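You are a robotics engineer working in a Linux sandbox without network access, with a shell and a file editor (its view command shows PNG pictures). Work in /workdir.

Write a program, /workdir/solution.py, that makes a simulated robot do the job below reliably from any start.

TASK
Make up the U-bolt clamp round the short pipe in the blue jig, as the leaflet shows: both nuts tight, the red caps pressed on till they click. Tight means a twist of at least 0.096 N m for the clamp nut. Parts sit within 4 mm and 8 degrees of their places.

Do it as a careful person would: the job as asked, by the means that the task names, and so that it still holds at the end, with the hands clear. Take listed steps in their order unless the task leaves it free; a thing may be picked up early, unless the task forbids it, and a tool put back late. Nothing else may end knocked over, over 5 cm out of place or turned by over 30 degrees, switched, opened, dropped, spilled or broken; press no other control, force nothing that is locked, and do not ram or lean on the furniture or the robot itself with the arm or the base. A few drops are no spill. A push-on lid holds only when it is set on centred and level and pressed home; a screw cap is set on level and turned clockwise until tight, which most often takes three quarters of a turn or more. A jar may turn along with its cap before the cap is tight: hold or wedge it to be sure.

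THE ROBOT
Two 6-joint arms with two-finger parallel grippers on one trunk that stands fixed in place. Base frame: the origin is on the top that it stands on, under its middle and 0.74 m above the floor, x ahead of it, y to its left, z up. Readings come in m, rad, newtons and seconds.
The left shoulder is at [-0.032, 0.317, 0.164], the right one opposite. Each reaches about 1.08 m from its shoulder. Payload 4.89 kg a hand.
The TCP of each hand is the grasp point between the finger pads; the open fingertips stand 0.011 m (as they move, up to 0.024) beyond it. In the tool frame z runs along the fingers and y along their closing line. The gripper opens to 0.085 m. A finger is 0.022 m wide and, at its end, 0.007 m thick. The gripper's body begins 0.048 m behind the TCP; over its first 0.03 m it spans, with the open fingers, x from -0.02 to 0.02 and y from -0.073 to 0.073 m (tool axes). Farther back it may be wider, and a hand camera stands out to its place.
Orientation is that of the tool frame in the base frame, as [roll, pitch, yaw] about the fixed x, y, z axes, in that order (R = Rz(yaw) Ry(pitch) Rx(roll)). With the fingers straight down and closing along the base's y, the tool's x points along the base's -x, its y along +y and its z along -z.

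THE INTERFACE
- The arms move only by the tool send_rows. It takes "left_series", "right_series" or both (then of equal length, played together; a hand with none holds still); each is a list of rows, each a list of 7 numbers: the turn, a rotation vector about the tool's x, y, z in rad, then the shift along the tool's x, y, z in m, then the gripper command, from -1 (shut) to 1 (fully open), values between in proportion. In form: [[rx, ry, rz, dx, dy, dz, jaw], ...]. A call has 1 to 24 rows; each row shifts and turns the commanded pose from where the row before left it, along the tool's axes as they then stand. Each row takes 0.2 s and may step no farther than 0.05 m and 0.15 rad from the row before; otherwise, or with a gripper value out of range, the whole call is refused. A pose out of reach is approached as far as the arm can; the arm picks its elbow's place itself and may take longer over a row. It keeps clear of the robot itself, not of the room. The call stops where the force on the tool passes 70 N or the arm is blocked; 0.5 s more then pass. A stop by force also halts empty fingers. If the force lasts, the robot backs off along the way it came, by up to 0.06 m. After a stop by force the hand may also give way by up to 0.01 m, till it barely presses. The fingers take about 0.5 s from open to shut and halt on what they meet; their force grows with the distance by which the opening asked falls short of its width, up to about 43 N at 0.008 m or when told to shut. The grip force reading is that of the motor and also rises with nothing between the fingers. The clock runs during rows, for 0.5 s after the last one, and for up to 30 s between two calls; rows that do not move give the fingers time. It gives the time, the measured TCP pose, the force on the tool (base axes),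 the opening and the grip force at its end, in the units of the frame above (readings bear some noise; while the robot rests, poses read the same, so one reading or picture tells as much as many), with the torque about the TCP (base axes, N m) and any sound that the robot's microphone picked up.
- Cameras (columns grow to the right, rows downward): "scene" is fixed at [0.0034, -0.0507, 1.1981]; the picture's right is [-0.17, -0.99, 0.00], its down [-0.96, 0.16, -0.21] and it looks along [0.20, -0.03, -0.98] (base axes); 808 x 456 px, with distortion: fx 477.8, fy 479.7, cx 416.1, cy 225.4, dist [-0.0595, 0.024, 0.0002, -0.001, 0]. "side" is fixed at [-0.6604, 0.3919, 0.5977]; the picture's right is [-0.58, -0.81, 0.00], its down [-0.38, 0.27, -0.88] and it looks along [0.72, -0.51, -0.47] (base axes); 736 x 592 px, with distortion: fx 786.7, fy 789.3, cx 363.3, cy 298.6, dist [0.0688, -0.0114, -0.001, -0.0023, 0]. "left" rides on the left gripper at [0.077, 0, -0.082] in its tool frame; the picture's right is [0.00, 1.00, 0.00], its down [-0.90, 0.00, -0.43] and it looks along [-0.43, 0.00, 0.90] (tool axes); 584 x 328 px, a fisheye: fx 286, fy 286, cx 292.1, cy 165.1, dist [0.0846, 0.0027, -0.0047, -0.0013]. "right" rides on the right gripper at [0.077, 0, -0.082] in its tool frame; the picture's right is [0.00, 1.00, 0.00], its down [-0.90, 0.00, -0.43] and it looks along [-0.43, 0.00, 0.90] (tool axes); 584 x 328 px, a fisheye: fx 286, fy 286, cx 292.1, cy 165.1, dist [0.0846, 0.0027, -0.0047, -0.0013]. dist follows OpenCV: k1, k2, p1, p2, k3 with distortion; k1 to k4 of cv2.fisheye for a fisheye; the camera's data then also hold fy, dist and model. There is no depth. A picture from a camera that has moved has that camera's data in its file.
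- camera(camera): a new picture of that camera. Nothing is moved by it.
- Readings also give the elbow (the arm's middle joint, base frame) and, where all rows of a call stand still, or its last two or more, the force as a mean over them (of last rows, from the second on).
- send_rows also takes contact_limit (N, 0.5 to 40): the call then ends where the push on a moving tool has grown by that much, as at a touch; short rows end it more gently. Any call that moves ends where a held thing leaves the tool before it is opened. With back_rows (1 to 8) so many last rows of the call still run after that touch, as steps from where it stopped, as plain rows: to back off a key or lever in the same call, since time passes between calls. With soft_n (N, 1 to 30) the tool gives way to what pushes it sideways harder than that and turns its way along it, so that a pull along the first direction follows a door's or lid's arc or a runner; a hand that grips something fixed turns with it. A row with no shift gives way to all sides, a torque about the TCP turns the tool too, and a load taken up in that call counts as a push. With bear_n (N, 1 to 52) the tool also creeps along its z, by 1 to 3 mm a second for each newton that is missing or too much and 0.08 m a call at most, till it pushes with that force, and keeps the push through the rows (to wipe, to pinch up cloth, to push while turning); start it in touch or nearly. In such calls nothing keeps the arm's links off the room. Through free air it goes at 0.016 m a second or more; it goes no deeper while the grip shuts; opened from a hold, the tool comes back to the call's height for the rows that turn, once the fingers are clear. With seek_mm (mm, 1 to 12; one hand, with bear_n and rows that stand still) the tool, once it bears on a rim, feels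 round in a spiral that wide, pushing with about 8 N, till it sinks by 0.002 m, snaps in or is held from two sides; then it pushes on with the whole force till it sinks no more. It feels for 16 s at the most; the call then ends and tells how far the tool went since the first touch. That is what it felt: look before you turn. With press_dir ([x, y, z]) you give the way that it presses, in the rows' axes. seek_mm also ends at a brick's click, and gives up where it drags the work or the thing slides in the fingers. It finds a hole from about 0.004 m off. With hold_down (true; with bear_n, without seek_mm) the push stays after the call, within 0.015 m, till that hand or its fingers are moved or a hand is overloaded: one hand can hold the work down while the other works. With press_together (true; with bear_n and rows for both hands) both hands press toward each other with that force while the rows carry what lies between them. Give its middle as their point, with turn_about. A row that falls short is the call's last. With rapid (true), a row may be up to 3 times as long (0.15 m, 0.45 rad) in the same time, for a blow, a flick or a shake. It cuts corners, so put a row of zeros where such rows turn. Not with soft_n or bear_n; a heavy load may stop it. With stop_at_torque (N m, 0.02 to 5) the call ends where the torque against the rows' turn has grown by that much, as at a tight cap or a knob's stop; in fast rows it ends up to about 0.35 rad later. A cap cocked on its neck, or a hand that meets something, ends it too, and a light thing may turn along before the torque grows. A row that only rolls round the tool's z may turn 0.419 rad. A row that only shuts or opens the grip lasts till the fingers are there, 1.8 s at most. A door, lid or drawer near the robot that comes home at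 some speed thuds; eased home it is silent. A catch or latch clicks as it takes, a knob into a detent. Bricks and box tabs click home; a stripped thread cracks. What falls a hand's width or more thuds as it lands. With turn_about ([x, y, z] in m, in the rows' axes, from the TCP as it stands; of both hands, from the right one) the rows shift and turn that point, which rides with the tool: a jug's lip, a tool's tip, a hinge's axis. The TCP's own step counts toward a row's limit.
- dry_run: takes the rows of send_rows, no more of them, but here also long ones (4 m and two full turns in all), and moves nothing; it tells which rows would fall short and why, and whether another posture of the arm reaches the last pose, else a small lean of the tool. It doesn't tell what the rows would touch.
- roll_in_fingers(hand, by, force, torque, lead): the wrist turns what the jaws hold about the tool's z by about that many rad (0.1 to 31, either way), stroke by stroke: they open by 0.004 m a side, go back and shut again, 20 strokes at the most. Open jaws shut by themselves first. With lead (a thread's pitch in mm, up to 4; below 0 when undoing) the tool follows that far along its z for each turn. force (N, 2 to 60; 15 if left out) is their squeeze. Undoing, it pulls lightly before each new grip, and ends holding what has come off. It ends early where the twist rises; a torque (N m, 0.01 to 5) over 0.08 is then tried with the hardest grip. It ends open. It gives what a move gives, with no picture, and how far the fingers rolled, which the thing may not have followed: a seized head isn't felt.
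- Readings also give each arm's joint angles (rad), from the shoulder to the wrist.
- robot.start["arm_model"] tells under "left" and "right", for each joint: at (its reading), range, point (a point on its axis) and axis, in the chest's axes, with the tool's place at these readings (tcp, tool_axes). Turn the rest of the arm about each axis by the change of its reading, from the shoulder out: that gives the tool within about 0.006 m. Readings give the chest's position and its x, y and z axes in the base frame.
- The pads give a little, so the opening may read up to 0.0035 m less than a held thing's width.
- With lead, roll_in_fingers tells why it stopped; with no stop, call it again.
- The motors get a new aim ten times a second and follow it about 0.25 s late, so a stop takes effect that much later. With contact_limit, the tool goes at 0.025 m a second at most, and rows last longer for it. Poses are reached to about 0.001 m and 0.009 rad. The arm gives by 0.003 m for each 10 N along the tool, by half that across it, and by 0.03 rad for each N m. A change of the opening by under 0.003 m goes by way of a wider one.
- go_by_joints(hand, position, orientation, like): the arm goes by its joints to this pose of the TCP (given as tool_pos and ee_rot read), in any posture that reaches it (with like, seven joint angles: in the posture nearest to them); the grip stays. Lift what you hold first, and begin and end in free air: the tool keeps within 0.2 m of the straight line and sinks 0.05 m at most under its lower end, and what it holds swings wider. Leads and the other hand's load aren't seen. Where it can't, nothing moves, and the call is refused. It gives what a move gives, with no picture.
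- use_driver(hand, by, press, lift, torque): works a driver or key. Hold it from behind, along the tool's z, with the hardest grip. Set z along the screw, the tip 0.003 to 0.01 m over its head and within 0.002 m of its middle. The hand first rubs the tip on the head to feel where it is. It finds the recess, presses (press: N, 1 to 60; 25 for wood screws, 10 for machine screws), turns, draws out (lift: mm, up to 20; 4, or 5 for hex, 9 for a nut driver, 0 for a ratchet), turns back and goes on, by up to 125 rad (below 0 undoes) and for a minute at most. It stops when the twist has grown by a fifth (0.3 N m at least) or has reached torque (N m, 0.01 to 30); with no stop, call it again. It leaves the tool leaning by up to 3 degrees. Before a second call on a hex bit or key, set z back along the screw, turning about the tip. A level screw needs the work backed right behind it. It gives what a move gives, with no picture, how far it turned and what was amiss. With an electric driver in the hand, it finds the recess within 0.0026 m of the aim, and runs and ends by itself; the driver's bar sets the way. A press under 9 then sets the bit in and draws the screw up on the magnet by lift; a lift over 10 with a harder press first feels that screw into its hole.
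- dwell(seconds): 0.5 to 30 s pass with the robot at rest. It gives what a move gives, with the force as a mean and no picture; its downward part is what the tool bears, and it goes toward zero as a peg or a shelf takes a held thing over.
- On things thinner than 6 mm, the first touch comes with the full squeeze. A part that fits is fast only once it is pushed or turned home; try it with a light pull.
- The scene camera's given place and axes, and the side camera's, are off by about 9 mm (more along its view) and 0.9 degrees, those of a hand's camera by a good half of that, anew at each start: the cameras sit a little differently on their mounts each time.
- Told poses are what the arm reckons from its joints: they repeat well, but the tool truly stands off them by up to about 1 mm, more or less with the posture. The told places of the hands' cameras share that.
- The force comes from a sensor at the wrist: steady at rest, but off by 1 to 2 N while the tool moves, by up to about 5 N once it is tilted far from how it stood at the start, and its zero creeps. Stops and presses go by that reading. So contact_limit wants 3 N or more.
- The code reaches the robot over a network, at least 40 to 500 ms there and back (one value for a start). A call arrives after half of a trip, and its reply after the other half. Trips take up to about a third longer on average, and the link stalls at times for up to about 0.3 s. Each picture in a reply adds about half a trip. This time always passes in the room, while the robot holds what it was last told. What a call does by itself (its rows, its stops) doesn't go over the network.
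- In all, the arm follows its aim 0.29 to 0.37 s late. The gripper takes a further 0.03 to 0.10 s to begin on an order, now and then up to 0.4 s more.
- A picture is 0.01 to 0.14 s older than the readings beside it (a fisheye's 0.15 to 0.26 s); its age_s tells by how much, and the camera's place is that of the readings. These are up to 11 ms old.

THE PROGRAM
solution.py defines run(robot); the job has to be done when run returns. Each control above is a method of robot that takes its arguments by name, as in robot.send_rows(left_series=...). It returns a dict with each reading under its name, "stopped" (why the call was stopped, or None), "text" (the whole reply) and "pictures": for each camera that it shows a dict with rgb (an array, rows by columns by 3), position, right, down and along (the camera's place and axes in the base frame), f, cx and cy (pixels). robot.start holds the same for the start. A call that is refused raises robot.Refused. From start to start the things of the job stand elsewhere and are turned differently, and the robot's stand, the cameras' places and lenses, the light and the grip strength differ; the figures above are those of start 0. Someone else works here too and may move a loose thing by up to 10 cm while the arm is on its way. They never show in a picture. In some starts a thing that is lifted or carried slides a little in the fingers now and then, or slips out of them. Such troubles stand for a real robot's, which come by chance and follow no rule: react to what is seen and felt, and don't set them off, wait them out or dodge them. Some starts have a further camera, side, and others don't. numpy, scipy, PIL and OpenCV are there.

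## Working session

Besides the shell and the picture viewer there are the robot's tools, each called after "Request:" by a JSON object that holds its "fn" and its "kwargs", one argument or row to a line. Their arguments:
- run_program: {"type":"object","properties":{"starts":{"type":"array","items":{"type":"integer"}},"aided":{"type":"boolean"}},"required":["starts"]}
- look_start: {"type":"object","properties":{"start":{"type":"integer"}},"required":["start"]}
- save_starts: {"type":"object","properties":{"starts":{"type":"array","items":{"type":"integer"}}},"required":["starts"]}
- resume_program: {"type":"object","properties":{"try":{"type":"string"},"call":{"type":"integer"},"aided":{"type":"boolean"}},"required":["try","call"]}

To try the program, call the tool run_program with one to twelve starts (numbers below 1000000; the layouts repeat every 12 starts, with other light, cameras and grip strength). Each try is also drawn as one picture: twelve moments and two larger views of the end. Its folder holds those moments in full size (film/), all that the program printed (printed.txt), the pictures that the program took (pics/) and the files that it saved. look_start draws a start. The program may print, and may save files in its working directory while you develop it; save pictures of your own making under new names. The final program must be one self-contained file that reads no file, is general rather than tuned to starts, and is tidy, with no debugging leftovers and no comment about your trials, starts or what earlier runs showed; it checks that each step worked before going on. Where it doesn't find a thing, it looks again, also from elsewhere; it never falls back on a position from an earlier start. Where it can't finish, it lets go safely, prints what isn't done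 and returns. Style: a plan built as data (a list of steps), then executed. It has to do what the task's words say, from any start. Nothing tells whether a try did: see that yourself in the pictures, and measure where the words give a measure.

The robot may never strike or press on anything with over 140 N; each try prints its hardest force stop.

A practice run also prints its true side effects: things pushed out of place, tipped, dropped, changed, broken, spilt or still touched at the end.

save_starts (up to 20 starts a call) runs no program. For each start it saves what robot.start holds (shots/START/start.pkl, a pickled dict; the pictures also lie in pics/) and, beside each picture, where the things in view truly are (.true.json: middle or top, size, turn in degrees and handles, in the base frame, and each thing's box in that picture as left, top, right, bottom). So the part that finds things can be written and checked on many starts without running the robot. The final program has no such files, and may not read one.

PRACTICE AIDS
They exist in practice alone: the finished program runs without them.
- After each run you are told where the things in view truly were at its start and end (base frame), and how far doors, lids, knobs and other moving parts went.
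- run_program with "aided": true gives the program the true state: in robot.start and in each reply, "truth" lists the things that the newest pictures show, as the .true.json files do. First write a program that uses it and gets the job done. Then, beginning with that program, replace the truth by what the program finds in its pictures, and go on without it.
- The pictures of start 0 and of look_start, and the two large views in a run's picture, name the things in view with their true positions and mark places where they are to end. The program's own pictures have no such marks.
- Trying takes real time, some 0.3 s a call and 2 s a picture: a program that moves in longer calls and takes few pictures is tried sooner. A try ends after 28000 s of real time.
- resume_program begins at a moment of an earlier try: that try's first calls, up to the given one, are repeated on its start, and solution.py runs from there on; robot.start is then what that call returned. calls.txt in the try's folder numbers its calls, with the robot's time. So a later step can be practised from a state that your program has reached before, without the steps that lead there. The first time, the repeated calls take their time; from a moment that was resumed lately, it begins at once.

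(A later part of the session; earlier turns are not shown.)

```bash
cd /workdir && cat src/c_vision.py
```

```text
# ---------------------------------------------------------------- seeing

CELL, TILE, DIRECTIONS = 1.5 * MM, 54, 8
MAP_CORNER, MAP_CELLS = np.array([-0.24, -0.72]), np.array([600, 920])


class Sight:
    """What a hand's camera takes in from one pose of the hand."""

    def __init__(self, arm, tool, screens):
        self.arm, self.lens, self.tool, self.screens = arm, arm.lens, tool, screens

    @property
    def eye(self):
        return carry(self.tool, self.arm.mount[:3, 3])

    def spread(self, angle):
        """How far from the picture's middle a ray at this angle falls, in focal lengths."""
        k = np.append(self.lens.get('dist', []), np.zeros(5))
        if self.lens.get('model') == 'fisheye':
            return angle * np.polyval([k[3], k[2], k[1], k[0], 1], angle ** 2)
        slope = np.tan(angle)
        return slope * np.polyval([k[4], k[1], k[0], 1], slope ** 2)

    def project(self, points):
        local = carry(inverse(self.tool @ self.arm.mount), points)
        aside = length(local[..., :2]) + 1e-12
        scale = self.spread(np.arctan2(aside, local[..., 2]).clip(0, 1.4)) / aside
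        focus = self.lens['f'], self.lens.get('fy', self.lens['f'])
        return local[..., :2] * scale[..., None] * focus + (self.lens['cx'], self.lens['cy'])

    def shows(self, points, screens=(), border=3):
        pixels = self.project(points)
        seen = ((pixels > border) & (pixels + border < self.lens['rgb'].shape[1::-1])).all(-1)
        seen[seen] = ~screened(points[seen], self.eye, [*self.screens, *screens])
        return seen

    def displays(self, thing, screens, share):
        """Whether this share of the thing's outline is in sight, and not too far aslant."""
        points, _ = thing.kind.shape.outline(carry(inverse(thing.pose), self.eye))
        seen = self.shows(carry(thing.pose, points), screens)
        return seen.sum() > share * len(seen) and unit(self.eye - thing.centre)[2] > 0.7

    def covers(self, spots, screens=(), radius=0.02):
        """Which spots of the bench show whole, and not too far aslant to make out a part."""
        rims = (spots[:, None] + circle(0.01 * Z, radius, count=4)).reshape(-1, 3)
        whole = self.shows(rims, screens).reshape(-1, 4).all(1)
        return whole & (unit(self.eye - spots)[:, 2] > 0.74)


class View(Sight):
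    """A picture from a hand's camera."""

    def __init__(self, arm, tool, screens, rgb):
        super().__init__(arm, tool, screens)
        self.rgb = cv2.GaussianBlur(rgb.astype(np.float32), (0, 0), 0.7)
        self.slopes = np.gradient(self.rgb, axis=(1, 0))
        self.grain = np.percentile(length(np.hypot(*self.slopes)), 40)
        self.grey = np.median(self.rgb[:len(rgb) * 2 // 3].reshape(-1, 3), axis=0)

    def outline(self, shape, pose, screens=()):
        """The shape's visible edge points, and the edges' normals in the picture."""
        points, tangents = shape.outline(carry(inverse(pose), self.eye))
        seen = self.shows(carry(pose, points), screens)
        points, tangents = points[seen], tangents[seen]
        run = self.project(carry(pose, points + MM * tangents)) - self.project(carry(pose, points))
        return points, unit(run[:, ::-1] * (1, -1))

    def coloured(self, kind, pose, screens=()):
        """Whether the picture has the kind's colour just inside its outline."""
        points, _ = self.outline(kind.shape, pose, screens)
        if not len(points):
            return False
        inside = carry(pose, 0.8 * points + 0.2 * kind.shape.edges[:, :3].mean(0))
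        patch = sampled(self.rgb, self.project(inside)[None])[0]
        return tinted(kind.colour, *(np.median(patch, axis=0) + 4) / (self.grey + 4))

    def matches(self, shape, pose, reach, screens=()):
        """For each edge point, the nearest clear edge of the picture within reach (pixels)."""
        points, normals = self.outline(shape, pose, screens)
        if not len(points):
            return points, normals, normals, np.zeros(0)
        pixels = self.project(carry(pose, points))
        steps = np.arange(-reach - 0.5, reach + 0.51, 0.5)
        grid = pixels[:, None] + steps[:, None] * normals[:, None]
        right, down = (sampled(slope, grid, cv2.INTER_CUBIC) for slope in self.slopes)
        cos, sin = normals.T[..., None, None]
        slope, askew = length(right * cos + down * sin), length(right * sin - down * cos)[:, 1:-1]
        before, peak, after = slope[:, :-2], slope[:, 1:-1], slope[:, 2:]
        offset = steps[1:-1] + (before - after) / np.minimum(before - 2 * peak + after, -1e-6) / 4
        strength = np.where((peak >= before) & (peak >= after) & (peak > askew), peak, 0)
        best = np.arange(len(points)), (strength * np.exp(-(steps[1:-1] / reach) ** 2)).argmax(1)
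        weights = (strength ** 2 / (strength ** 2 + 2 * askew ** 2 + (2.5 * self.grain) ** 2))[best]
        return points, normals, pixels + offset[best].clip(-9, 9)[:, None] * normals, weights

    def gleam(self, shape, poses, seen=slice(None)):
        """For each pose, how clearly the shape's bars show as light streaks with darker sides."""
        bars = shape.bars[seen]
        points = carry(poses, bars[:, :3])
        across = unit(np.cross(carry(poses, bars[:, :3] + bars[:, 3:6]) - points, self.eye - points))
        light = np.array([sampled(self.rgb, self.project(points + aside * MM * across))[..., :2]
                          for aside in (-7, 7, -2.5, 0, 2.5)]).mean(-1) + 8
        contrast = np.log(light[2:].mean(0) / light[:2].max(0)).clip(-0.05)
        return (contrast / (np.abs(contrast) + 0.15)).mean(-1)

    def edge_map(self, screens):
        """How clear an edge each cell of the bench top shows, for each direction of edge."""
        ticks = [low + (4 * np.arange(n // 4) + 1.5) * CELL for low, n in zip(MAP_CORNER, MAP_CELLS)]
        coarse = np.stack(np.meshgrid(*ticks, [0.0], indexing='ij'), -1)[:, :, 0]
        seen = self.shows(coarse.reshape(-1, 3), screens).reshape(coarse.shape[:2])
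        pixels, seen = (cv2.resize(part.astype(np.float32), None, fx=4, fy=4)
                        for part in (self.project(coarse), seen))
        plan = cv2.GaussianBlur(sampled(self.rgb, pixels), (0, 0), 0.6)
        slope_x, slope_y = np.gradient(plan, axis=(0, 1))
        xx, xy, yy = (np.einsum('ijk,ijk->ij', a, b) for a, b in
                      ((slope_x, slope_x), (slope_x, slope_y), (slope_y, slope_y)))
        layers = []
        for angle in np.arange(DIRECTIONS) * PI / DIRECTIONS:
            along = xx * np.cos(angle) ** 2 + xy * np.sin(2 * angle) + yy * np.sin(angle) ** 2
            clear = (xx + yy - 3 * along).clip(0) / (xx + yy + (2 * self.grain) ** 2)
            clear = np.where(seen > 0.9, clear, 0.1).astype(np.float32)
            layers.append((clear + cv2.dilate(clear, np.ones((3, 3)))) / 2)
        return sliding_window_view(np.array(layers), (TILE, TILE), axis=(1, 2))

    def proposals(self, edge_map, shape, poses, tiles):
        """Shifted copies of these poses where the shape matches the map, the best first."""
        found, eye = [], self.eye
        steep = unit(eye - tiles)[:, 2]
        for tile in tiles[(self.shows(tiles, border=-40) & (steep > 0.62)) | (steep > 0.8)]:
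            scores = []
            for pose in (moved(pose, tile) for pose in poses):
                points, tangents = shape.outline(carry(inverse(pose), eye))
                rays = carry(pose, [points, points + MM * tangents]) - eye
                stretch = -eye[2] / rays[..., 2:]
                spots, ahead = (eye + rays * stretch)[..., :2]
                layer = np.round(np.arctan2(*(ahead - spots).T[::-1]) * DIRECTIONS / PI).astype(int)
                cells = np.round((spots - MAP_CORNER) / CELL - TILE / 2).clip(0, MAP_CELLS - TILE)
                scores.append(edge_map[(layer % DIRECTIONS, *cells.astype(int).T)].sum(0)
                              / (len(spots) + 1))
            best, choice = np.max(scores, 0), np.argmax(scores, 0)
            for cell in np.argwhere((best > 0.3) & (best == cv2.dilate(best, np.ones((9, 9))))):
                shift = np.append((cell - TILE / 2) * CELL / np.append(stretch, 1).mean(), 0)
                found.append((best[tuple(cell)], moved(poses[choice[tuple(cell)]], tile + shift)))
        taken = []
        for _, pose in sorted(found, key=lambda find: -find[0])[:80]:
            if all(length(pose[:3, 3] - place) > 0.005 for place in taken):
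                taken.append(pose[:3, 3])
                yield pose


def sampled(image, pixels, method=cv2.INTER_LINEAR):
    return cv2.remap(image, pixels.astype(np.float32), None, method,
                     borderMode=cv2.BORDER_REPLICATE)


def misfit(view, pose, matches):
    points, normals, targets, _ = matches
    return ((view.project(carry(pose, points)) - targets) * normals).sum(1)


def support(view, pose, matches):
    """The share of a shape's edges that were found where they should be."""
    hits = matches[3] * (np.abs(misfit(view, pose, matches)) < 1)
    return hits.sum() / (len(hits) + 2)


def fit(view, shape, guess, slack, screens=(), axes=np.eye(3), reaches=(4, 2.5, 1.5)):
    """The pose near the guess that best lays the shape's edges on the picture's edges.

    slack gives the likely error of the guess along and about the axes; 0 holds it.
    Returns the pose and its support.
    """
    spans = np.diag(slack)[:, np.nonzero(slack)[0]]
    state = np.zeros(spans.shape[1])

    def posed(values):
        return moved(guess, axes @ (spans @ values)[:3], axes @ (spans @ values)[3:])

    def errors(values):
        return np.append(misfit(view, posed(values), found) * found[3], 0.2 * values)

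    for reach in reaches:
        found = view.matches(shape, posed(state), reach, screens)
        state = least_squares(errors, state, loss='cauchy', f_scale=reach / 3, max_nfev=8).x
    return posed(state), support(view, posed(state), found)


def best_fit(view, shape, guesses, slack, *args, **options):
    best = guesses[0], 0.0
    for guess in guesses:
        best = max(best, fit(view, shape, guess, slack, *args, **options), key=lambda f: f[1])
        if best[1] > 0.85:
            break
    return best


def around(pose, radius):
    """The pose, and four more that are shifted a little to each side."""
    return [pose] + [moved(pose, shift) for shift in circle(0 * Z, radius, count=4)]


def fit_resting(view, thing, screens, leaning):
    kind, guess = thing.kind, thing.pose
    spin = 0 if kind.folds == ROUND and thing.upright else 0.005 / kind.radius
    twists = [spin * Z, *circle(0 * Z, 0.1, count=4 * leaning)]
    starts = around(guess, 0.003) + [moved(guess, turn=twist) for twist in twists]
    slack = [0.004, 0.004, 0.002 * leaning, 0.15 * leaning, 0.15 * leaning, spin]
    pose, backing = best_fit(view, kind.shape, starts, slack, screens)
    return Thing(kind, pose, backing * view.coloured(kind, pose, screens))


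def fit_fallen(views, thing, solids):
    """Find how a bent bar lies, flat or propped on other things, by ever finer random trials.

    It takes two views to tell that, so its support is that of the second best.
    """
    kind, pose = thing.kind, thing.pose
    spine, to_middle = kind.shape.bars[:, :3], frame(kind.shape.vertices.mean(0))
    sights = [(view, view.shows(carry(pose, spine) + 0.008 * Z, solids)) for view in views]
    sights = [(view, seen) for view, seen in sights
              if seen.mean() > 0.6 and unit(view.eye - thing.centre)[2] > 0.7][-5:]
    if len(sights) < 2:
        return Thing(kind, pose, 0.0)
    for spread in 0.87 ** np.arange(16):
        trials = RANDOM.normal(0, spread, (120, 2, 3)) * [[0.005], [0.13]]
        poses = np.array([moved(pose @ to_middle, *trial) for trial in trials]) @ inverse(to_middle)
        gaps = solid_distances(carry(poses, spine), [*solids, beyond(-Z, 0)]).min(-1)
        scores = np.mean([view.gleam(kind.shape, poses, seen) for view, seen in sights], 0)
        scores -= 60 * (0.005 - gaps).clip(0).mean(-1)
        pose = moved(pose @ to_middle, *trials[scores.argsort()[-8:]].mean(0)) @ inverse(to_middle)
    backing = sorted(view.gleam(kind.shape, pose[None], seen)[0] for view, seen in sights)[-2]
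    if abs(pose[2, 0]) > 0.993 and kind.underside(pose) < 0.004:
        pose = moved(pose, turn=np.cross(pose[:3, 0], Z) * np.sign(pose[2, 0]))
        pose = moved(pose, -kind.underside(pose) * Z)
    return Thing(kind, pose, backing)


def sighting(view, shape, guess):
    """The edges of a thing that stands within a few centimetres of the guess."""
    place = guess[:3, 3]
    poses = [moved(guess, -place, yaw * Z) for yaw in np.linspace(-0.08, 0.08, 9)]
    guesses = list(view.proposals(view.edge_map(()), shape, poses, place[None]))[:2] + [guess]
    pose, _ = best_fit(view, shape, guesses, [0.01, 0.01, 0.005, 0, 0, 0.03], reaches=(5, 3, 2))
    return view.matches(shape, pose, 2)


def adjust_mount(arm, views, shape, guess):
    """Fit the camera's mount and a fixed thing's pose to several views; returns that pose."""
    def apply(state):
        arm.mount = arm.told_mount @ frame(0.004 * state[:3], 0.007 * state[3:6])
        return moved(guess, (*0.02 * state[6:8], 0), 0.05 * state[8] * Z)

    def errors(state):
        pose = apply(state)
        misfits = [misfit(view, pose, edges) * edges[3] for view, edges in zip(views, found)]
        return np.concatenate(misfits + [0.5 * state])

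    state, found = np.zeros(9), [sighting(view, shape, guess) for view in views]
    for reach in (3, 2, 1.5, 1.5):
        state = least_squares(errors, state, loss='soft_l1', f_scale=0.4).x
        pose = apply(state)
        found = [view.matches(shape, pose, reach) for view in views]
    if min(support(view, pose, edges) for view, edges in zip(views, found)) < 0.35:
        arm.mount = arm.told_mount
        raise Setback(f'the views from the {arm.hand} hand disagree')
    return pose
```

```bash
cd /workdir && cat src/d_motion.py src/e_arm.py
```

```text
# ---------------------------------------------------------------- the arms

HANDS = {'right': -1, 'left': 1}
DOWN = turned(X, PI)
JOINT_LOW = np.array([-1.5, -1.6, 0.2, -1.1, 0.5, -2.98])
JOINT_HIGH = np.array([2.45, 1.9, 2.8, 4.7, 2.64, 2.98])
JOINT_COST = np.array([1, 1, 0.8, 0.5, 0.5, 0.25])
PARKED = {'left': np.array([1.75, 0.03, 0.45, 0.48, PI / 2, 0.5]),
          'right': np.array([2.3, 0.0, 0.45, 0.45, PI / 2, 0.5])}
UPPER_ARM, FOREARM, WRIST_SIDE, WRIST_LINK, HAND_LENGTH = 0.425, 0.392, 0.134, 0.1, 0.242
FULLY_OPEN = 0.085
RANDOM = np.random.default_rng(0)

# Capsules of an arm: foot, shoulder, upper arm, elbow, forearm and three wrist links.
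LINK_RADII = np.array([0.082, 0.066, 0.058, 0.06, 0.042, 0.042, 0.042, 0.042])
LINK_BALLS = [0, 4, 9, 4, 12, 6, 5, 5]
# Capsules of the camera mast between the arms: start, end, radius.
MAST = np.array([[0, 0, 0, 0, 0, 0.035, 0.052],
                 [0, 0, 0.1, -0.1, 0, 0.5, 0.02],
                 [-0.07, 0.012, 0.1, 0.064, 0.012, 0.1, 0.018],
                 [-0.07, -0.012, 0.1, 0.064, -0.012, 0.1, 0.018],
                 [-0.1, 0, 0.5, -0.2, 0, 0.9, 0.035],
                 [-0.24, 0, 0.9, -0.1, 0, 0.9, 0.08]])


def arm_root(hand):
    return np.array([0.06, 0.42 * HANDS[hand], 0.164])


def arm_axes(hand, swing):
    """The level directions along the arm's plane and across it."""
    cos, sin, side = np.cos(swing), np.sin(swing), HANDS[hand]
    return cos * X - side * sin * Y, -sin * X - side * cos * Y


def forward(hand, joints):
    """Tool poses, and the starts and ends of the links' capsules, for rows of joint angles."""
    swing, lift, bend, nod, lean, roll = np.atleast_2d(joints).T[..., None]
    out, across = arm_axes(hand, swing)
    root = arm_root(hand) + 0 * out
    upper = UPPER_ARM * (np.sin(lift) * out + np.cos(lift) * Z)
    elbow = root + 0.007 * across + upper
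    wrist = elbow + FOREARM * (np.sin(lift + bend) * out + np.cos(lift + bend) * Z)
    knuckle = wrist + (WRIST_SIDE - 0.007) * across
    pitch = lift + bend - nod
    link = np.cos(pitch) * out - np.sin(pitch) * Z
    head = knuckle + WRIST_LINK * link
    z = np.cos(lean) * across - np.sin(lean) * (np.sin(pitch) * out + np.cos(pitch) * Z)
    x = HANDS[hand] * np.sin(roll) * np.cross(z, link) - np.cos(roll) * link
    tools = np.tile(np.eye(4), (len(out), 1, 1))
    tools[:, :3] = np.stack([x, np.cross(z, x), z, head + HAND_LENGTH * z], -1)
    starts = [root - 0.16 * Z, root, root + 0.138 * across, elbow, elbow,
              wrist - 0.02 * across, knuckle - 0.015 * link, head - 0.02 * z]
    ends = [root - 0.07 * Z, root + 0.158 * across, root + 0.138 * across + upper,
            elbow + 0.145 * across, wrist, knuckle, head + 0.01 * link, head + 0.1 * z]
    return tools, np.stack(starts, 1), np.stack(ends, 1)


def backward(hand, tools):
    """Joint angles for tool poses, with the elbow up; rows of NaN where there are none."""
    tools = np.reshape(tools, (-1, 4, 4))
    x, z = tools[:, :3, 0], tools[:, :3, 2]
    head = tools[:, :3, 3] - HAND_LENGTH * z - arm_root(hand)
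    with np.errstate(invalid='ignore'):
        swing = (np.arctan2(-HANDS[hand] * head[:, 1], head[:, 0])
                 - np.arcsin(WRIST_SIDE / length(head[:, :2])))
        out, across = arm_axes(hand, swing[:, None])
        lean = np.arccos((z * across).sum(1))
        pitch = np.arctan2(-(z * out).sum(1), -z[:, 2])
        link = np.cos(pitch)[:, None] * out - np.sin(pitch)[:, None] * Z
        knuckle = head - WRIST_LINK * link
        far, high = (knuckle * out).sum(1), knuckle[:, 2]
        bend = np.arccos((far ** 2 + high ** 2 - UPPER_ARM ** 2 - FOREARM ** 2)
                         / (2 * UPPER_ARM * FOREARM))
    lift = np.arctan2(far, high) - np.arctan2(FOREARM * np.sin(bend),
                                              UPPER_ARM + FOREARM * np.cos(bend))
    roll = np.arctan2(HANDS[hand] * (x * np.cross(z, link)).sum(1), -(x * link).sum(1))
    joints = np.stack([swing, lift, bend, lift + bend - pitch, lean, roll], 1)
    joints[~((joints > JOINT_LOW) & (joints < JOINT_HIGH)).all(1)] = np.nan
    return joints


def fingertip(opening):
    """How far the fingertips stand beyond the TCP; they swing on parallel links."""
    return np.sqrt(0.057 ** 2 - (opening / 2 - 0.0063) ** 2) - 0.033


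def hand_balls(opening):
    """Balls (x, y, z, radius) in the tool's frame that cover the gripper and its camera."""
    half, tip = opening / 2, fingertip(opening)
    balls = [(0, 0, -0.11, 0.04), (0.05, 0, -0.11, 0.016), (0.083, 0, -0.094, 0.024)]
    for side in (-1, 1):
        balls += [(x, side * (half + 0.0035), tip - back, 0.0045)
                  for x in (-0.0075, 0, 0.0075) for back in (0.0045, 0.012)]
        for x in (-0.005, 0.005):
            balls += [(x, side * (half + 0.007), tip - 0.024, 0.008),
                      (x, side * (half + 0.012), tip - 0.04, 0.013),
                      (x, side * (0.5 * half + 0.033), tip - 0.06, 0.016),
                      (x, side * (0.25 * half + 0.047), -0.07, 0.017)]
        balls.append((0, side * 0.02, -0.076, 0.028))
    return np.array(balls)


def fingers_shape(opening):
    """The fingers as they stand in the hand camera's way."""
    half, tip = opening / 2 / MM, fingertip(opening) / MM
    shape = Shape()
    for s in (-1, 1):
        shape.solid(np.vstack([corners((-12, 12), (s * half, s * (half + 9)), [tip + 1]),
                               corners((-12, 12), (s * half, s * (half + 20)), [tip - 38])]))
        shape.solid(np.vstack([corners((-20, 20), (s * half, s * (half + 32)), [tip - 37]),
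                               corners((-20, 20), (s * 8, s * 75), [-70])]))
    return shape


def arm_capsules(hand, joints):
    _, starts, ends = forward(hand, joints)
    return np.column_stack([starts[0], ends[0], LINK_RADII])


def capsule_solids(capsules):
    shape = Shape()
    for capsule in capsules / MM:
        shape.rod(capsule[:3], capsule[3:6], 0.92 * capsule[6], 8)
    return shape.solids


@dataclass
class Space:
    """What an arm keeps clear of: things by the gap, the robot and the room by the berth."""
    hand: str
    balls: np.ndarray
    capsules: np.ndarray
    room: list
    things: list
    gap: float
    berth: float

    def margins(self, joints):
        """The room to spare at each row of joint angles, from each obstacle."""
        tools, starts, ends = forward(self.hand, joints)
        link = np.repeat(np.arange(8), LINK_BALLS)
        share = np.concatenate([np.linspace(0, 1, count) for count in LINK_BALLS])[:, None]
        in_hand = carry(tools, self.balls[:, :3])
        points = np.hstack([starts[:, link] * (1 - share) + ends[:, link] * share, in_hand])
        radii = np.concatenate([LINK_RADII[link], self.balls[:, 3]])[:, None]
        wrist = sum(LINK_BALLS[:5])
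        others = segment_distance(points, self.capsules[:, :3], self.capsules[:, 3:6])
        own = segment_distance(points[:, wrist:], starts[:, :3], ends[:, :3])
        spare = [others - self.capsules[:, 6] - radii - self.berth,
                 own - LINK_RADII[:3] - radii[wrist:] - 0.008,
                 solid_distances(points, self.room) - radii - self.berth,
                 solid_distances(points[:, wrist:], self.things) - radii[wrist:] - self.gap]
        return np.hstack([part.min(1) for part in spare])

    def clearance(self, joints):
        """The least margin at each row of joint angles; below zero where the arm cannot be."""
        joints = np.atleast_2d(joints)
        result = np.full(len(joints), -1.0)
        rows = np.flatnonzero(~np.isnan(joints).any(1))
        for first in range(0, len(rows), 200):
            result[rows[first:first + 200]] = self.margins(joints[rows[first:first + 200]]).min(1)
        return result

    def clearance_at(self, tools):
        return self.clearance(backward(self.hand, tools))

    def passable(self, start, end, least):
        count = int(np.abs((end - start) * JOINT_COST).sum() / 0.025) + 2
        way = np.linspace(start, end, count)
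        return all((self.margins(part) >= least).all() for part in (way[::8], way))

    def route(self, start, goal, rounds):
        """Joint angles to pass through, from two random trees grown till they meet."""
        least = np.minimum(0, self.margins([start, goal]).min(0) - MM)
        if self.passable(start, goal, least):
            return [start, goal]
        low, high = np.minimum(start, goal), np.maximum(start, goal)
        trees = [[start]], [[goal]]
        vias = [backward(self.hand, moved(tool, rise * Z))[0]
                for rise in (0.03, 0.06, 0.15) for tool in forward(self.hand, [start, goal])[0]]
        for spread in np.linspace(0.3, 1.2, rounds):
            via = RANDOM.uniform(low - spread, high + spread)
            via[3:5] = np.array([via[1] + via[2], PI / 2]) + RANDOM.normal(0, 0.1 * spread, 2)
            vias.append(np.clip(via, JOINT_LOW, JOINT_HIGH))
        vias = np.array(vias)[self.clearance(vias) > 0]
        detours = length((vias - start) * JOINT_COST) + length((vias - goal) * JOINT_COST)
        for via in vias[detours.argsort()]:
            joined = []
            for tree in trees:
                nearest = sorted(tree, key=lambda way: length((way[-1] - via) * JOINT_COST))
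                way = next((w for w in nearest[:3] if self.passable(w[-1], via, least)), None)
                if way:
                    tree.append(way + [via])
                    joined.append(way)
            if len(joined) == 2:
                return self.shortened(joined[0] + [via] + joined[1][::-1], least)
        return None

    def shortened(self, way, least):
        for skip in range(len(way) - 1, 1, -1):
            if self.passable(way[0], way[skip], least):
                return way[:1] + self.shortened(way[skip:], least)
        return way[:1] + self.shortened(way[1:], least) if len(way) > 1 else way


def poses_along(hand, way):
    """Tool poses, one for each row, that take the arm through these joint angles."""
    poses = []
    for start, end in zip(way, way[1:]):
        fine = forward(hand, np.linspace(start, end, 21))[0]
        steps = np.array([difference(a, b) for a, b in zip(fine, fine[1:])])
        count = int((20 * length(steps) / [0.04, 0.135]).max()) + 1
        poses += list(forward(hand, np.linspace(start, end, count + 1)[1:])[0])
        poses.append(poses[-1])
    return poses


def rows_between(start, poses, opening):
    jaw = float(np.clip(2 * opening / FULLY_OPEN - 1, -1, 1))
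    rows = []
    for before, after in zip([start] + poses, poses):
        shift, turn = difference(np.eye(4), inverse(before) @ after)
        rows.append([*turn.tolist(), *shift.tolist(), jaw])
    return rows




# ---------------------------------------------------------------- driving an arm

CLICKS = 'click', 'snap'
SQUEEZE = 0.011


class Arm:
    """One arm: its readings, its moves, its camera and what it holds."""

    def __init__(self, bench, hand):
        self.bench, self.hand = bench, hand
        self.aim, self.opening = self.tool, FULLY_OPEN
        self.lens = self.picture()
        self.mount = self.told_mount = inverse(self.tool) @ self.camera_pose(self.lens)
        self.jig = self.load = self.grasp = self.grip = None

    def read(self, name):
        return self.bench.readings[f'{self.hand}_{name}']

    @property
    def tool(self):
        turn = Rotation.from_euler('xyz', self.read('ee_rot')).as_rotvec()
        return frame(self.read('tool_pos'), turn)

    @property
    def joints(self):
        return np.delete(self.read('joint angles'), 2)

    @property
    def other(self):
        return next(arm for arm in self.bench.arms if arm is not self)

    @property
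    def parked(self):
        return np.abs(self.joints - PARKED[self.hand]).max() < 0.15

    def effort(self, tools):
        """How much moving it takes to get to each of these poses."""
        way = np.abs((backward(self.hand, tools) - self.joints) * JOINT_COST).sum(1)
        return way + (0 if self.other.parked else 3)

    def can_descend(self, tool, opening, without=(), roomy=False):
        """Whether the hand can come straight down to this pose, past all but these things."""
        joints = backward(self.hand, [moved(tool, rise * Z) for rise in np.linspace(0, 0.125, 6)])
        if np.isnan(joints).any():
            return False
        space = self.bench.space(self, opening, without=without)
        return (replace(space, gap=0.003, berth=0.018) if roomy else space).clearance(joints).min() > 0

    def may_descend(self, hover, tool, opening):
        """Whether the robot itself would let the hand go down from the one pose to the other."""
        self.other.park()
        self.jaws(opening)
        way = next(self.ways_to(backward(self.hand, hover)[0]), None)
        return way and self.may_follow(way + [tool @ frame(0.003 * Z)])

    def may_follow(self, poses):
        rows = self.rows(poses[:-2:len(poses) // 22 + 1] + poses[-2:])
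        return 'fall short' not in self.call('dry_run', **rows)['text']

    def call(self, control, **arguments):
        try:
            reply = getattr(self.bench.robot, control)(**arguments)
        except self.bench.robot.Refused as refusal:
            self.aim = self.tool
            raise Setback(f'the robot refused a move: {refusal}') from refusal
        self.bench.readings.update(reply)
        if any(word in str(reply.get('heard')) for word in CLICKS):
            self.bench.clicked.add(self.bench.working_on)
        return reply

    def rows(self, poses):
        return {f'{self.hand}_series': rows_between(self.aim, poses, self.opening)}

    def send(self, poses, **options):
        """Go through the poses. Returns whether a guarded move ended at a touch."""
        for first in range(0, len(poses), 24):
            part = poses[first:first + 24]
            reply = self.call('send_rows', **self.rows(part), **options)
            short = length(difference(part[-1], self.tool)[0]) > 0.012 and 'bear_n' not in options
            astray = reply['stopped'] or 'bear_n' in options or 'out of reach' in reply['text']
            self.aim = self.tool if astray or short else part[-1]
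            self.check_load()
            if reply['stopped'] and 'as much as was asked' in reply['stopped']:
                return True
            if reply['stopped'] or short:
                raise Setback(reply['stopped'] or f'the {self.hand} arm fell short')
        return False

    def check_load(self):
        if self.load and self.read('opening') < self.grasp.width - 0.6 * SQUEEZE:
            thing, self.load = self.load, None
            self.bench.lose(thing, self.tool[:3, 3])
            raise Setback(f'the {thing.kind.name} slipped out of the fingers')

    def glide(self, goal, step=0.025):
        self.send(straight(self.aim, goal, step) + [goal])

    def feel(self, goal, force=4, step=0.004):
        """Move straight and slowly; returns whether something was touched on the way."""
        return self.send(straight(self.aim, goal, step) + [goal], contact_limit=force)

    def settle(self, goal):
        """Go to the goal, then take out what is left of the error."""
        self.glide(goal)
        for _ in range(3):
            error = difference(self.tool, goal)[0]
            if length(error * (1, 1, 0.5)) < 0.45 * MM:
                break
            self.glide(moved(self.aim, error - 0.3 * MM * unit(error)))
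        self.aim = goal
        if length(difference(self.tool, goal)[0]) > 0.002:
            self.aim = self.tool
            raise Setback(f'the {self.hand} arm fell short')

    def rise(self, height):
        self.glide(moved(self.aim, max(height - self.aim[2, 3], 0) * Z))

    def jaws(self, opening):
        self.opening = opening
        self.send([self.aim])

    def release(self, opening):
        self.load = None
        self.jaws(min(opening, FULLY_OPEN))

    def press(self, force):
        """Bear on what the fingers touch, and draw back."""
        self.send([self.aim] * 8, bear_n=force)
        self.glide(moved(self.aim, 0.03 * Z))
        self.aim = self.tool

    def roll(self, angle, torque, pitch):
        """Screw on what is between the fingers. Returns how far, and whether it met the torque."""
        reply = self.call('roll_in_fingers', hand=self.hand, by=angle, torque=torque, lead=pitch / MM)
        self.aim = self.tool
        return reply['fingers rolled'], 'torque asked for' in (reply['stopped'] or '')

    def ways_to(self, goal):
        """Ways to these joint angles: with the usual berth, then a wide one, then a narrow one."""
        opening = max(self.opening, self.read('opening'))
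        space = self.bench.space(self, opening, travelling=True, other=self.other.joints)
        for berth, rounds in ((space.berth, 150), (0.055, 150), (0.012, 600)):
            route = replace(space, berth=berth).route(self.joints, goal, rounds)
            if route:
                yield poses_along(self.hand, route)

    def follow(self, goal):
        way = None
        for way in self.ways_to(goal):
            if len(way) < 6 or self.may_follow(way):
                break
        if not way:
            raise Setback(f'the {self.hand} arm has no clear way')
        self.send(way)
        self.aim = self.tool

    def park(self):
        if not self.parked:
            self.follow(PARKED[self.hand])

    def travel(self, tool):
        self.other.park()
        self.follow(backward(self.hand, tool)[0])

    def picture(self):
        return self.bench.robot.camera(camera=self.hand)['pictures'][self.hand]

    @staticmethod
    def camera_pose(picture):
        axes = np.column_stack([picture['right'], picture['down'], picture['along']])
        return frame(picture['position'], Rotation.from_matrix(axes).as_rotvec())

    def screens(self, tool, opening, joints):
        """The parts of the robot that may stand in this camera's way."""
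        own = capsule_solids(arm_capsules(self.hand, joints)[:3])
        return fingers_shape(opening).solids_at(tool) + own + STANDING[self.other.hand]

    def look(self):
        picture, tool = self.picture(), self.tool
        tool[:3, :3] = (self.camera_pose(picture) @ inverse(self.told_mount))[:3, :3]
        screens = self.screens(tool, self.read('opening'), self.joints)
        return View(self, tool, screens, picture['rgb'])


STANDING = {hand: capsule_solids(np.vstack([MAST[:4], arm_capsules(hand, joints)[:3]]))
            for hand, joints in PARKED.items()}


def over(place, height, yaw, tilt=0.0):
    """A tool pose with the fingers down, tilted about their closing line."""
    return frame((place[0], place[1], height), yaw * Z) @ DOWN @ turned(Y, tilt)
```

```bash
cd /workdir && cat src/f_bench.py src/h_task.py
```

```text
# ---------------------------------------------------------------- the bench

OVERVIEW_HEIGHT, SEARCH_HEIGHT = 0.37, 0.2
JIG_HEIGHT, STUD_HEIGHT = 0.058, 0.096
NARROW = 0.004


class Bench:
    """The two arms, and what is known of the things in front of them."""

    def __init__(self, robot):
        self.robot, self.readings = robot, dict(robot.start)
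        self.arms = [Arm(self, hand) for hand in HANDS]
        self.things, self.mounted, self.last_seen, self.tumbled = [], {}, {}, set()
        self.views, self.failed, self.clicked, self.working_on = [], [], set(), None

    @property
    def working_arm(self):
        return min(self.arms, key=lambda arm: arm.parked)

    def known(self, kind):
        return [thing for thing in self.things if thing.kind is kind]

    @property
    def everything(self):
        return self.things + list(self.mounted.values())

    def missing(self, kind):
        loads = [arm.load for arm in self.arms if arm.load]
        return sum(thing.kind is kind for thing in self.everything + loads) < kind.count

    def solids(self, *without):
        return [solid for thing in self.everything if thing not in without for solid in thing.solids]

    def lose(self, thing, place):
        self.last_seen[thing.kind] = place
        self.tumbled.add(thing.kind)

    @property
    def middle(self):
        return next((jig.pose[:3, 3] for jig in self.known(JIG)), 0.15 * X - 0.1 * Y)

    @property
    def top(self):
        """The height of the work in the jig."""
        return STUD_HEIGHT if self.mounted else JIG_HEIGHT

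    def grid(self, step):
        """Points all over the work area, which lies round the jig."""
        ticks = np.arange(-0.24 + step / 2, 0.33, step), np.arange(-0.45 + step / 2, 0.52, step)
        return self.middle + corners(*ticks, [0])

    def space(self, arm, opening, travelling=False, without=(), other=None):
        """The arm's obstacles. On a journey it also keeps above whatever may have been moved."""
        x, y, _ = self.middle
        room = [beyond(Y, y + 0.615), beyond(X, x + 0.45),
                hull(corners((x - 0.02, 1), (-1.5, y - 0.53), (0, 0.27))),
                hull(corners((-0.1, 1), (-1.5, y - 0.53), (0, 0.06)))]
        room += next((leaflet.solids for leaflet in self.known(LEAFLET)),
                     [hull(corners((0.25, 1), (-0.6, 0.6), (0, 0.28)))])
        other = PARKED[arm.other.hand] if other is None else other
        capsules = np.vstack([MAST, arm_capsules(arm.other.hand, other)])
        balls = hand_balls(opening)
        if not travelling:
            things = self.solids(*without) + [beyond(-Z, 0.004)]
            return Space(arm.hand, balls, capsules, room, things, 0.5 * MM, 0.007)
        things = [beyond(-Z, -0.1 if self.missing(UBOLT) else -0.05),
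                  hull(self.middle + corners((-0.042, 0.042), (-0.046, 0.046), (0, self.top + 0.004)))]
        things += [solid for kind in (UBOLT, PIPE) for t in self.known(kind) for solid in t.solids]
        if arm.load:
            points = carry(arm.grip, arm.load.kind.shape.vertices)
            balls = np.vstack([balls, np.insert(points[::len(points) // 50 + 1], 3, 0, axis=1)])
        return Space(arm.hand, balls, capsules, room, things, 0.012, 0.03)

    def match(self, view, thing, screens):
        """Fit a thing that rests near its pose; there is no support if the colour is wrong."""
        if thing.fallen:
            return fit_fallen(self.views, thing, screens)
        return fit_resting(view, thing, screens, thing.kind is UBOLT and UBOLT in self.tumbled)

    def review(self, view, kinds=LOOSE):
        """Bring what is known up to date with a picture."""
        self.views = self.views[-9:] + [view]
        for thing in [thing for thing in self.things if thing.kind in kinds]:
            if thing in self.things and view.displays(thing, self.hiding(thing), 0.65):
                find = self.match(view, thing, self.solids(thing))
                if find.support > 0.68 * thing.kind.support:
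                    thing.pose, thing.support = find.pose, find.support
                else:
                    self.forget(thing)
        edge_map = functools.cache(lambda count: view.edge_map(self.solids() if count else ()))
        for kind in filter(self.missing, kinds):
            guesses = self.guesses(view, kind, edge_map(len(self.things) * (kind not in self.tumbled)))
            finds = [self.match(view, guess, self.solids()) for guess in guesses]
            for find in sorted(finds, key=lambda find: -find.support):
                if (find.support > kind.support and self.missing(kind)
                        and self.plausible(view, find) and self.laden(view, find)):
                    self.things = [thing for thing in self.things if not clash(thing, find)] + [find]

    def forget(self, thing):
        """Drop a thing that is not where it was; its stand may have been moved with it."""
        self.things = [other for other in self.things
                       if other.kind is JIG or not (other is thing or other.bears(thing))]
        self.last_seen[thing.kind] = thing.centre

    def hiding(self, thing):
        """The solids that may hide a thing, apart from those of its own stand."""
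        stands = [other for other in self.things if other.bears(thing)]
        return self.solids(thing, *stands)

    def plausible(self, view, find):
        """A find has its colour, is in plain sight, and stands in nothing that is surer than it."""
        surer = [thing for thing in self.everything
                 if thing.kind not in LOOSE or thing.support >= min(find.support, 0.7)]
        return find.fallen or (view.coloured(find.kind, find.pose, self.solids())
                and view.displays(find, self.hiding(find), 0.78)
                and not any(clash(thing, find) for thing in surer))

    def laden(self, view, stand):
        """Whether a stand shows one of the parts that must still be on it, if there are any."""
        parts = [part for part in stand.loads if stand.kind is not JIG
                 and self.missing(part.kind) and part.kind not in self.tumbled]
        finds = [self.match(view, part, self.solids() + stand.solids) for part in parts]
        return not parts or any(find.support > find.kind.support for find in finds)

    def guesses(self, view, kind, edge_map):
        """Likely places of such a thing: on the stand made for it, or anywhere on the bench."""
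        stands = [thing for thing in self.things if thing.kind is not JIG or kind in self.tumbled]
        sources = [[part.pose for stand in stands for part in stand.loads if part.kind is kind]]
        if kind in self.tumbled or kind not in (UBOLT, WASHER):
            tumbles = ((),) * (kind is not UBOLT) + kind.tumbles * (kind in self.tumbled)
            sources += [view.proposals(edge_map, kind.shape, kind.lies(*tumble), self.grid(0.07))
                        for tumble in tumbles]
        for poses in sources:
            finds = [Thing(kind, pose) for pose in poses]
            if finds and finds[0].fallen:
                finds.sort(key=lambda find: -view.gleam(kind.shape, find.pose[None])[0])
            yield from itertools.islice((find for find in finds if self.plausible(view, find)), 3)

    def lookouts(self, height):
        """Poses from which either hand can look at the bench."""
        tools = np.array([over(place, height, yaw, 0.25)
                          for place in self.grid(0.1) for yaw in turns(4)])
        for arm in self.arms:
            joints = backward(arm.hand, tools)
            for row in np.flatnonzero(self.space(arm, NARROW, True).clearance(joints) > 0):
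                yield Sight(arm, tools[row], arm.screens(tools[row], NARROW, joints[row]))

    def search(self, kinds, enough, near=None, looks=14, height=SEARCH_HEIGHT):
        """Look where most is left unseen, again and again, till enough has been found."""
        if enough():
            return True
        spots = self.grid(0.035)
        odds = 0.2 + np.exp(-(length(spots - self.middle) / 0.35) ** 2)
        if near is not None:
            odds += 40 * np.exp(-(length((spots - near)[:, :2]) / 0.11) ** 2)
        sights, solids = list(self.lookouts(height)), self.solids()
        cover = np.array([sight.covers(spots, solids) for sight in sights])
        for _ in range(min(looks, len(sights))):
            effort = np.array([sight.arm.effort(sight.tool)[0] for sight in sights])
            best = (cover @ odds / (6 + effort)).argmax()
            arm = sights[best].arm
            arm.opening = NARROW
            arm.travel(sights[best].tool)
            self.review(arm.look(), kinds)
            if enough():
                return True
            odds[cover[best]] *= 0.15
            cover[best] = False
        return False

    def jig_lookouts(self, arm):
        """Poses that show the jig from all round, and in different parts of the picture."""
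        space, tools = replace(self.space(arm, FULLY_OPEN, True), berth=0.015), []
        for yaw, side in zip(turns(4), (1, 1, -1, -1)):
            options = [over(self.middle, 0.14, yaw) @ frame((-0.025, side * aside, 0))
                       for aside in (0.06, -0.06, 0)]
            tools += [tool for tool in options if space.clearance_at(tool)[0] > 0][:1 + (yaw == PI)]
        return tools

    def calibrate(self, arm):
        """Learn how the camera sits on the hand, and the jig's pose; returns the views taken."""
        jig, tools, arm.opening = self.known(JIG)[0], self.jig_lookouts(arm), FULLY_OPEN
        if len(tools) < 3:
            raise Setback(f'the {arm.hand} hand cannot get over the jig')
        views = []
        for tool in sorted(tools, key=lambda tool: backward(arm.hand, tool)[0, 5]):
            arm.travel(tool)
            views.append(arm.look())
        arm.jig = jig.pose = adjust_mount(arm, views, JIG.shape, jig.pose)
        return views


# ---------------------------------------------------------------- the job

ATTEMPTS = 8
PITCH = 1.75 * MM
NUT_HOME, NUT_HEIGHT, CAP_TOP = 0.0745, 0.01, 0.1026
SNUG, TIGHT = 0.07, 0.18
POKES = MM * np.array([0 * X, 0 * X, X, -X, Y, -Y, 2 * X, -2 * X])


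@dataclass(eq=False)
class Step:
    """One step of the job. place is where its part sits (mm) and yaw its turn, in the jig's frame."""
    name: str
    action: object
    kind: Kind = None
    place: tuple = (0, 0, 0)
    yaw: float = 0.0

    @property
    def seat(self):
        return frame(np.array(self.place) * MM, self.yaw * Z)


def find_jig(bench, step):
    for arm in bench.arms:
        if not arm.parked:
            arm.rise(OVERVIEW_HEIGHT)
    fixtures = LEAFLET, JIG
    if not bench.search(fixtures, lambda: not any(map(bench.missing, fixtures)),
                        bench.middle + 0.15 * X, height=OVERVIEW_HEIGHT):
        raise Setback('the jig or the leaflet is not to be seen')
    for arm in sorted(bench.arms, key=lambda arm: arm.parked):
        if arm.jig is None:
            for view in bench.calibrate(arm):
                bench.review(view)


def find_parts(bench, step):
    bench.search(LOOSE, lambda: not any(map(bench.missing, LOOSE)))
    absent = [kind.name for kind in LOOSE if kind.holds and bench.missing(kind)]
    if absent:
        raise Setback('not to be seen: ' + ', '.join(absent))


def mount(bench, step):
    if step not in bench.mounted:
        arm = fetch(bench, step)
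        bench.working_on = step.place
        insert(arm, step)
    inspect(bench, step)


def insert(arm, step):
    """Line the load up by sight and feel it down onto its seat; try a little aside if it balks."""
    bench, kind, felt = arm.bench, step.kind, False
    for poke in POKES:
        seat = nearest_seat(arm, step, inverse(arm.grip))
        arm.travel(carrying(arm, seat) @ frame(0.03 * Y * (kind in (PIPE, SADDLE))))
        view = arm.look()
        measure_grip(arm, view, felt)
        aim = moved(line_up(arm, view, seat), poke)
        arm.glide(carrying(arm, aim))
        arm.settle(carrying(arm, aim, 0.008))
        left = lower(arm, aim)
        if left < 0.0045:
            bench.mounted[step] = Thing(kind, aim)
            arm.release(kind.width + 0.012)
            arm.rise(HOVER_HEIGHT)
            return
        excess = aim[2, 3] + left - bench.top
        felt = excess > 1.5 * MM
        if felt:
            arm.grip = moved(arm.grip, -excess * arm.tool[2, :3])
        arm.rise(carrying(arm, aim)[2, 3])
    raise Setback(f'the {kind.name} does not go down onto its seat')


def line_up(arm, view, seat):
    """Where to aim the load. The pipe is held by one end and rocks toward the other as it lands."""
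    aim = seat if arm.load.kind is UBOLT else measure_studs(arm, view) @ seat
    if arm.load.kind is PIPE:
        return aim @ frame(((inverse(aim) @ seat)[0, 3] - 1.5 * MM) * X)
    return aim


def nearest_seat(arm, step, hold):
    for seat in seats(arm, step, hold):
        return seat
    raise Setback(f'the {arm.hand} hand cannot reach the place of the {step.kind.name}')


def inspect(bench, step):
    """Look, from several sides if need be, whether the step's part lies on its seat."""
    arm, thing = bench.working_arm, bench.mounted[step]
    arm.opening = FULLY_OPEN
    for tool in sorted(bench.jig_lookouts(arm), key=lambda tool: arm.effort(tool)[0]):
        arm.travel(tool)
        slack = [0.002, 0.002, 0.001, 0, 0, 0 if thing.kind.folds == ROUND else 0.05]
        view, screens = arm.look(), bench.solids(thing)
        pose, backing = best_fit(view, thing.kind.shape, around(thing.pose, 0.0015), slack, screens,
                                 reaches=(3, 2, 1.5))
        if (backing > 0.42 and view.coloured(thing.kind, pose, screens)
                and length(difference(pose, thing.pose)[0]) < 0.004):
            return
    del bench.mounted[step]
    bench.lose(thing, thing.centre)
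    raise Setback(f'the {thing.kind.name} does not lie on its seat')


def stand_over(bench, step, opening):
    """Bring the empty hand over the step's stud; returns the arm and its pose there."""
    arm = bench.working_arm
    tool = at_height(nearest_seat(arm, step, step.kind.holds[0].tool()) @ DOWN, HOVER_HEIGHT)
    arm.opening = opening
    arm.travel(tool)
    return arm, tool


def screw(bench, step, angle, torque):
    """Turn a nut by the angle, or till it resists. Returns whether it stood fast."""
    arm, tool = stand_over(bench, step, NUT.width + 0.012)
    reach = fingertip(NUT.width)
    working = at_height(tool, NUT_HOME + 0.0015 + PITCH * angle / (2 * PI) + reach)
    arm.settle(at_height(tool, STUD_HEIGHT + 0.003 + reach))
    if arm.feel(working) and arm.tool[2, 3] > working[2, 3] + 0.002:
        raise Setback('the fingers do not go down beside the nut')
    rolled, resisted = arm.roll(angle, torque, PITCH)
    if arm.read('opening') < NUT.width + 0.006:
        raise Setback('there is no nut between the fingers')
    if resisted:
        arm.glide(at_height(arm.aim, NUT_HOME + NUT_HEIGHT + 0.004 + reach))
        arm.jaws(NUT.width - 0.0045)
        if arm.read('opening') > NUT.width - 0.0025:
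            raise Setback('the nut binds before it is down')
        arm.jaws(NUT.width + 0.012)
        bench.mounted[step].pose = at_height(bench.mounted[step].pose, NUT_HOME)
    arm.rise(HOVER_HEIGHT)
    return resisted and rolled < 0.5


def run_down(bench, step):
    for angle, nut in itertools.product((16, 15), bench.mounted):
        if nut.kind is NUT:
            screw(bench, nut, angle, SNUG)


def tighten(bench, step):
    """Turn the nuts by turns, so that the saddle stays level, till neither gives any more."""
    for _ in range(6):
        if all([screw(bench, nut, 4, TIGHT) for nut in bench.mounted if nut.kind is NUT]):
            return
    raise Setback('the nuts do not come tight')


def press_cap(bench, step):
    """Press on the cap with the shut fingertips till its click is heard."""
    top, bench.working_on = CAP_TOP + fingertip(MM), step.place
    for force in (9, 16, 25):
        arm, tool = stand_over(bench, step, MM)
        arm.settle(at_height(tool, top + 0.01))
        arm.feel(at_height(tool, top - 0.006), 3, 0.0015)
        arm.press(force)
        if step.place in bench.clicked:
            return
    raise Setback('the cap does not click')


def set_upright(bench, step):
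    """The clamp can roll in the jig: nudge it to and fro between the open fingers, ever less."""
    arm, tool = stand_over(bench, step, FULLY_OPEN)
    astride = at_height(tool, CAP_TOP - 0.008 + fingertip(FULLY_OPEN))
    arm.settle(moved(astride, 0.016 * Z))
    if arm.feel(astride):
        raise Setback('the fingers do not go down beside the caps')
    for sway in (11, -10.2, 9.4, -8.6, 7.8, 0):
        arm.glide(astride @ frame(sway * MM * Y), 0.002)
    arm.rise(HOVER_HEIGHT)
    view = arm.look()
    for seat in (arm.jig @ done.seat for done in bench.mounted if done.kind is CAP):
        cap = bench.match(view, Thing(CAP, seat), ())
        if cap.support < 0.4 or abs((inverse(seat) @ cap.pose)[1, 3]) > 0.0025:
            raise Setback('the clamp does not stand upright')


def stand_back(bench, step):
    for arm in bench.arms:
        arm.park()
    if not all(arm.parked for arm in bench.arms):
        raise Setback('a hand is not clear')


PLAN = [
    Step('find the jig', find_jig),
    Step('find the parts', find_parts),
    Step('stand the U-bolt in the jig', mount, UBOLT, (0, 0, 7)),
    Step('lay the pipe between its legs', mount, PIPE, (0, 0, 20.5)),
    Step('put the saddle over the legs', mount, SADDLE, (0, 0, 55), PI / 2),
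    Step('put on the left washer', mount, WASHER, (0, 28, 71.5)),
    Step('put on the right washer', mount, WASHER, (0, -28, 71.5)),
    Step('put on the left nut', mount, NUT, (0, 28, 85)),
    Step('put on the right nut', mount, NUT, (0, -28, 85)),
    Step('run both nuts down', run_down),
    Step('tighten both nuts', tighten),
    Step('put on the left cap', mount, CAP, (0, 28, 88)),
    Step('put on the right cap', mount, CAP, (0, -28, 88)),
    Step('press the left cap till it clicks', press_cap, CAP, (0, 28, 88)),
    Step('press the right cap till it clicks', press_cap, CAP, (0, -28, 88)),
    Step('set the clamp upright', set_upright, CAP, (0, 0, 88)),
    Step('clear the hands', stand_back),
]


def back_off(bench):
    """Let go of whatever is not properly held, and draw the hands up out of the work."""
    for arm in bench.arms:
        if arm.load:
            arm.rise(carrying(arm, arm.aim @ arm.grip)[2, 3])
        elif arm.aim[2, 3] < HOVER_HEIGHT:
            arm.release(arm.read('opening') + 0.008 * (arm.read('grasp_force') > 3))
            arm.rise(HOVER_HEIGHT)


def give_up(bench, step):
    """Put back what is in a hand, and clear the hands."""
    for arm in bench.arms:
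        if arm.load:
            put_down(arm, arm.load.pose)
    stand_back(bench, step)


def carry_out(bench, step):
    for attempt in range(ATTEMPTS):
        try:
            if attempt:
                back_off(bench)
            step.action(bench, step)
            return True
        except Setback as setback:
            print(f'{step.name}: {setback}')
    return False


def run(robot):
    bench = Bench(robot)
    for done, step in enumerate(PLAN):
        if not carry_out(bench, step):
            carry_out(bench, Step('let go', give_up))
            print('Not done: ' + '; '.join(step.name for step in PLAN[done:-1] or [step]))
            return
    print('The clamp is made up: both nuts are tight and both caps have clicked.')
```

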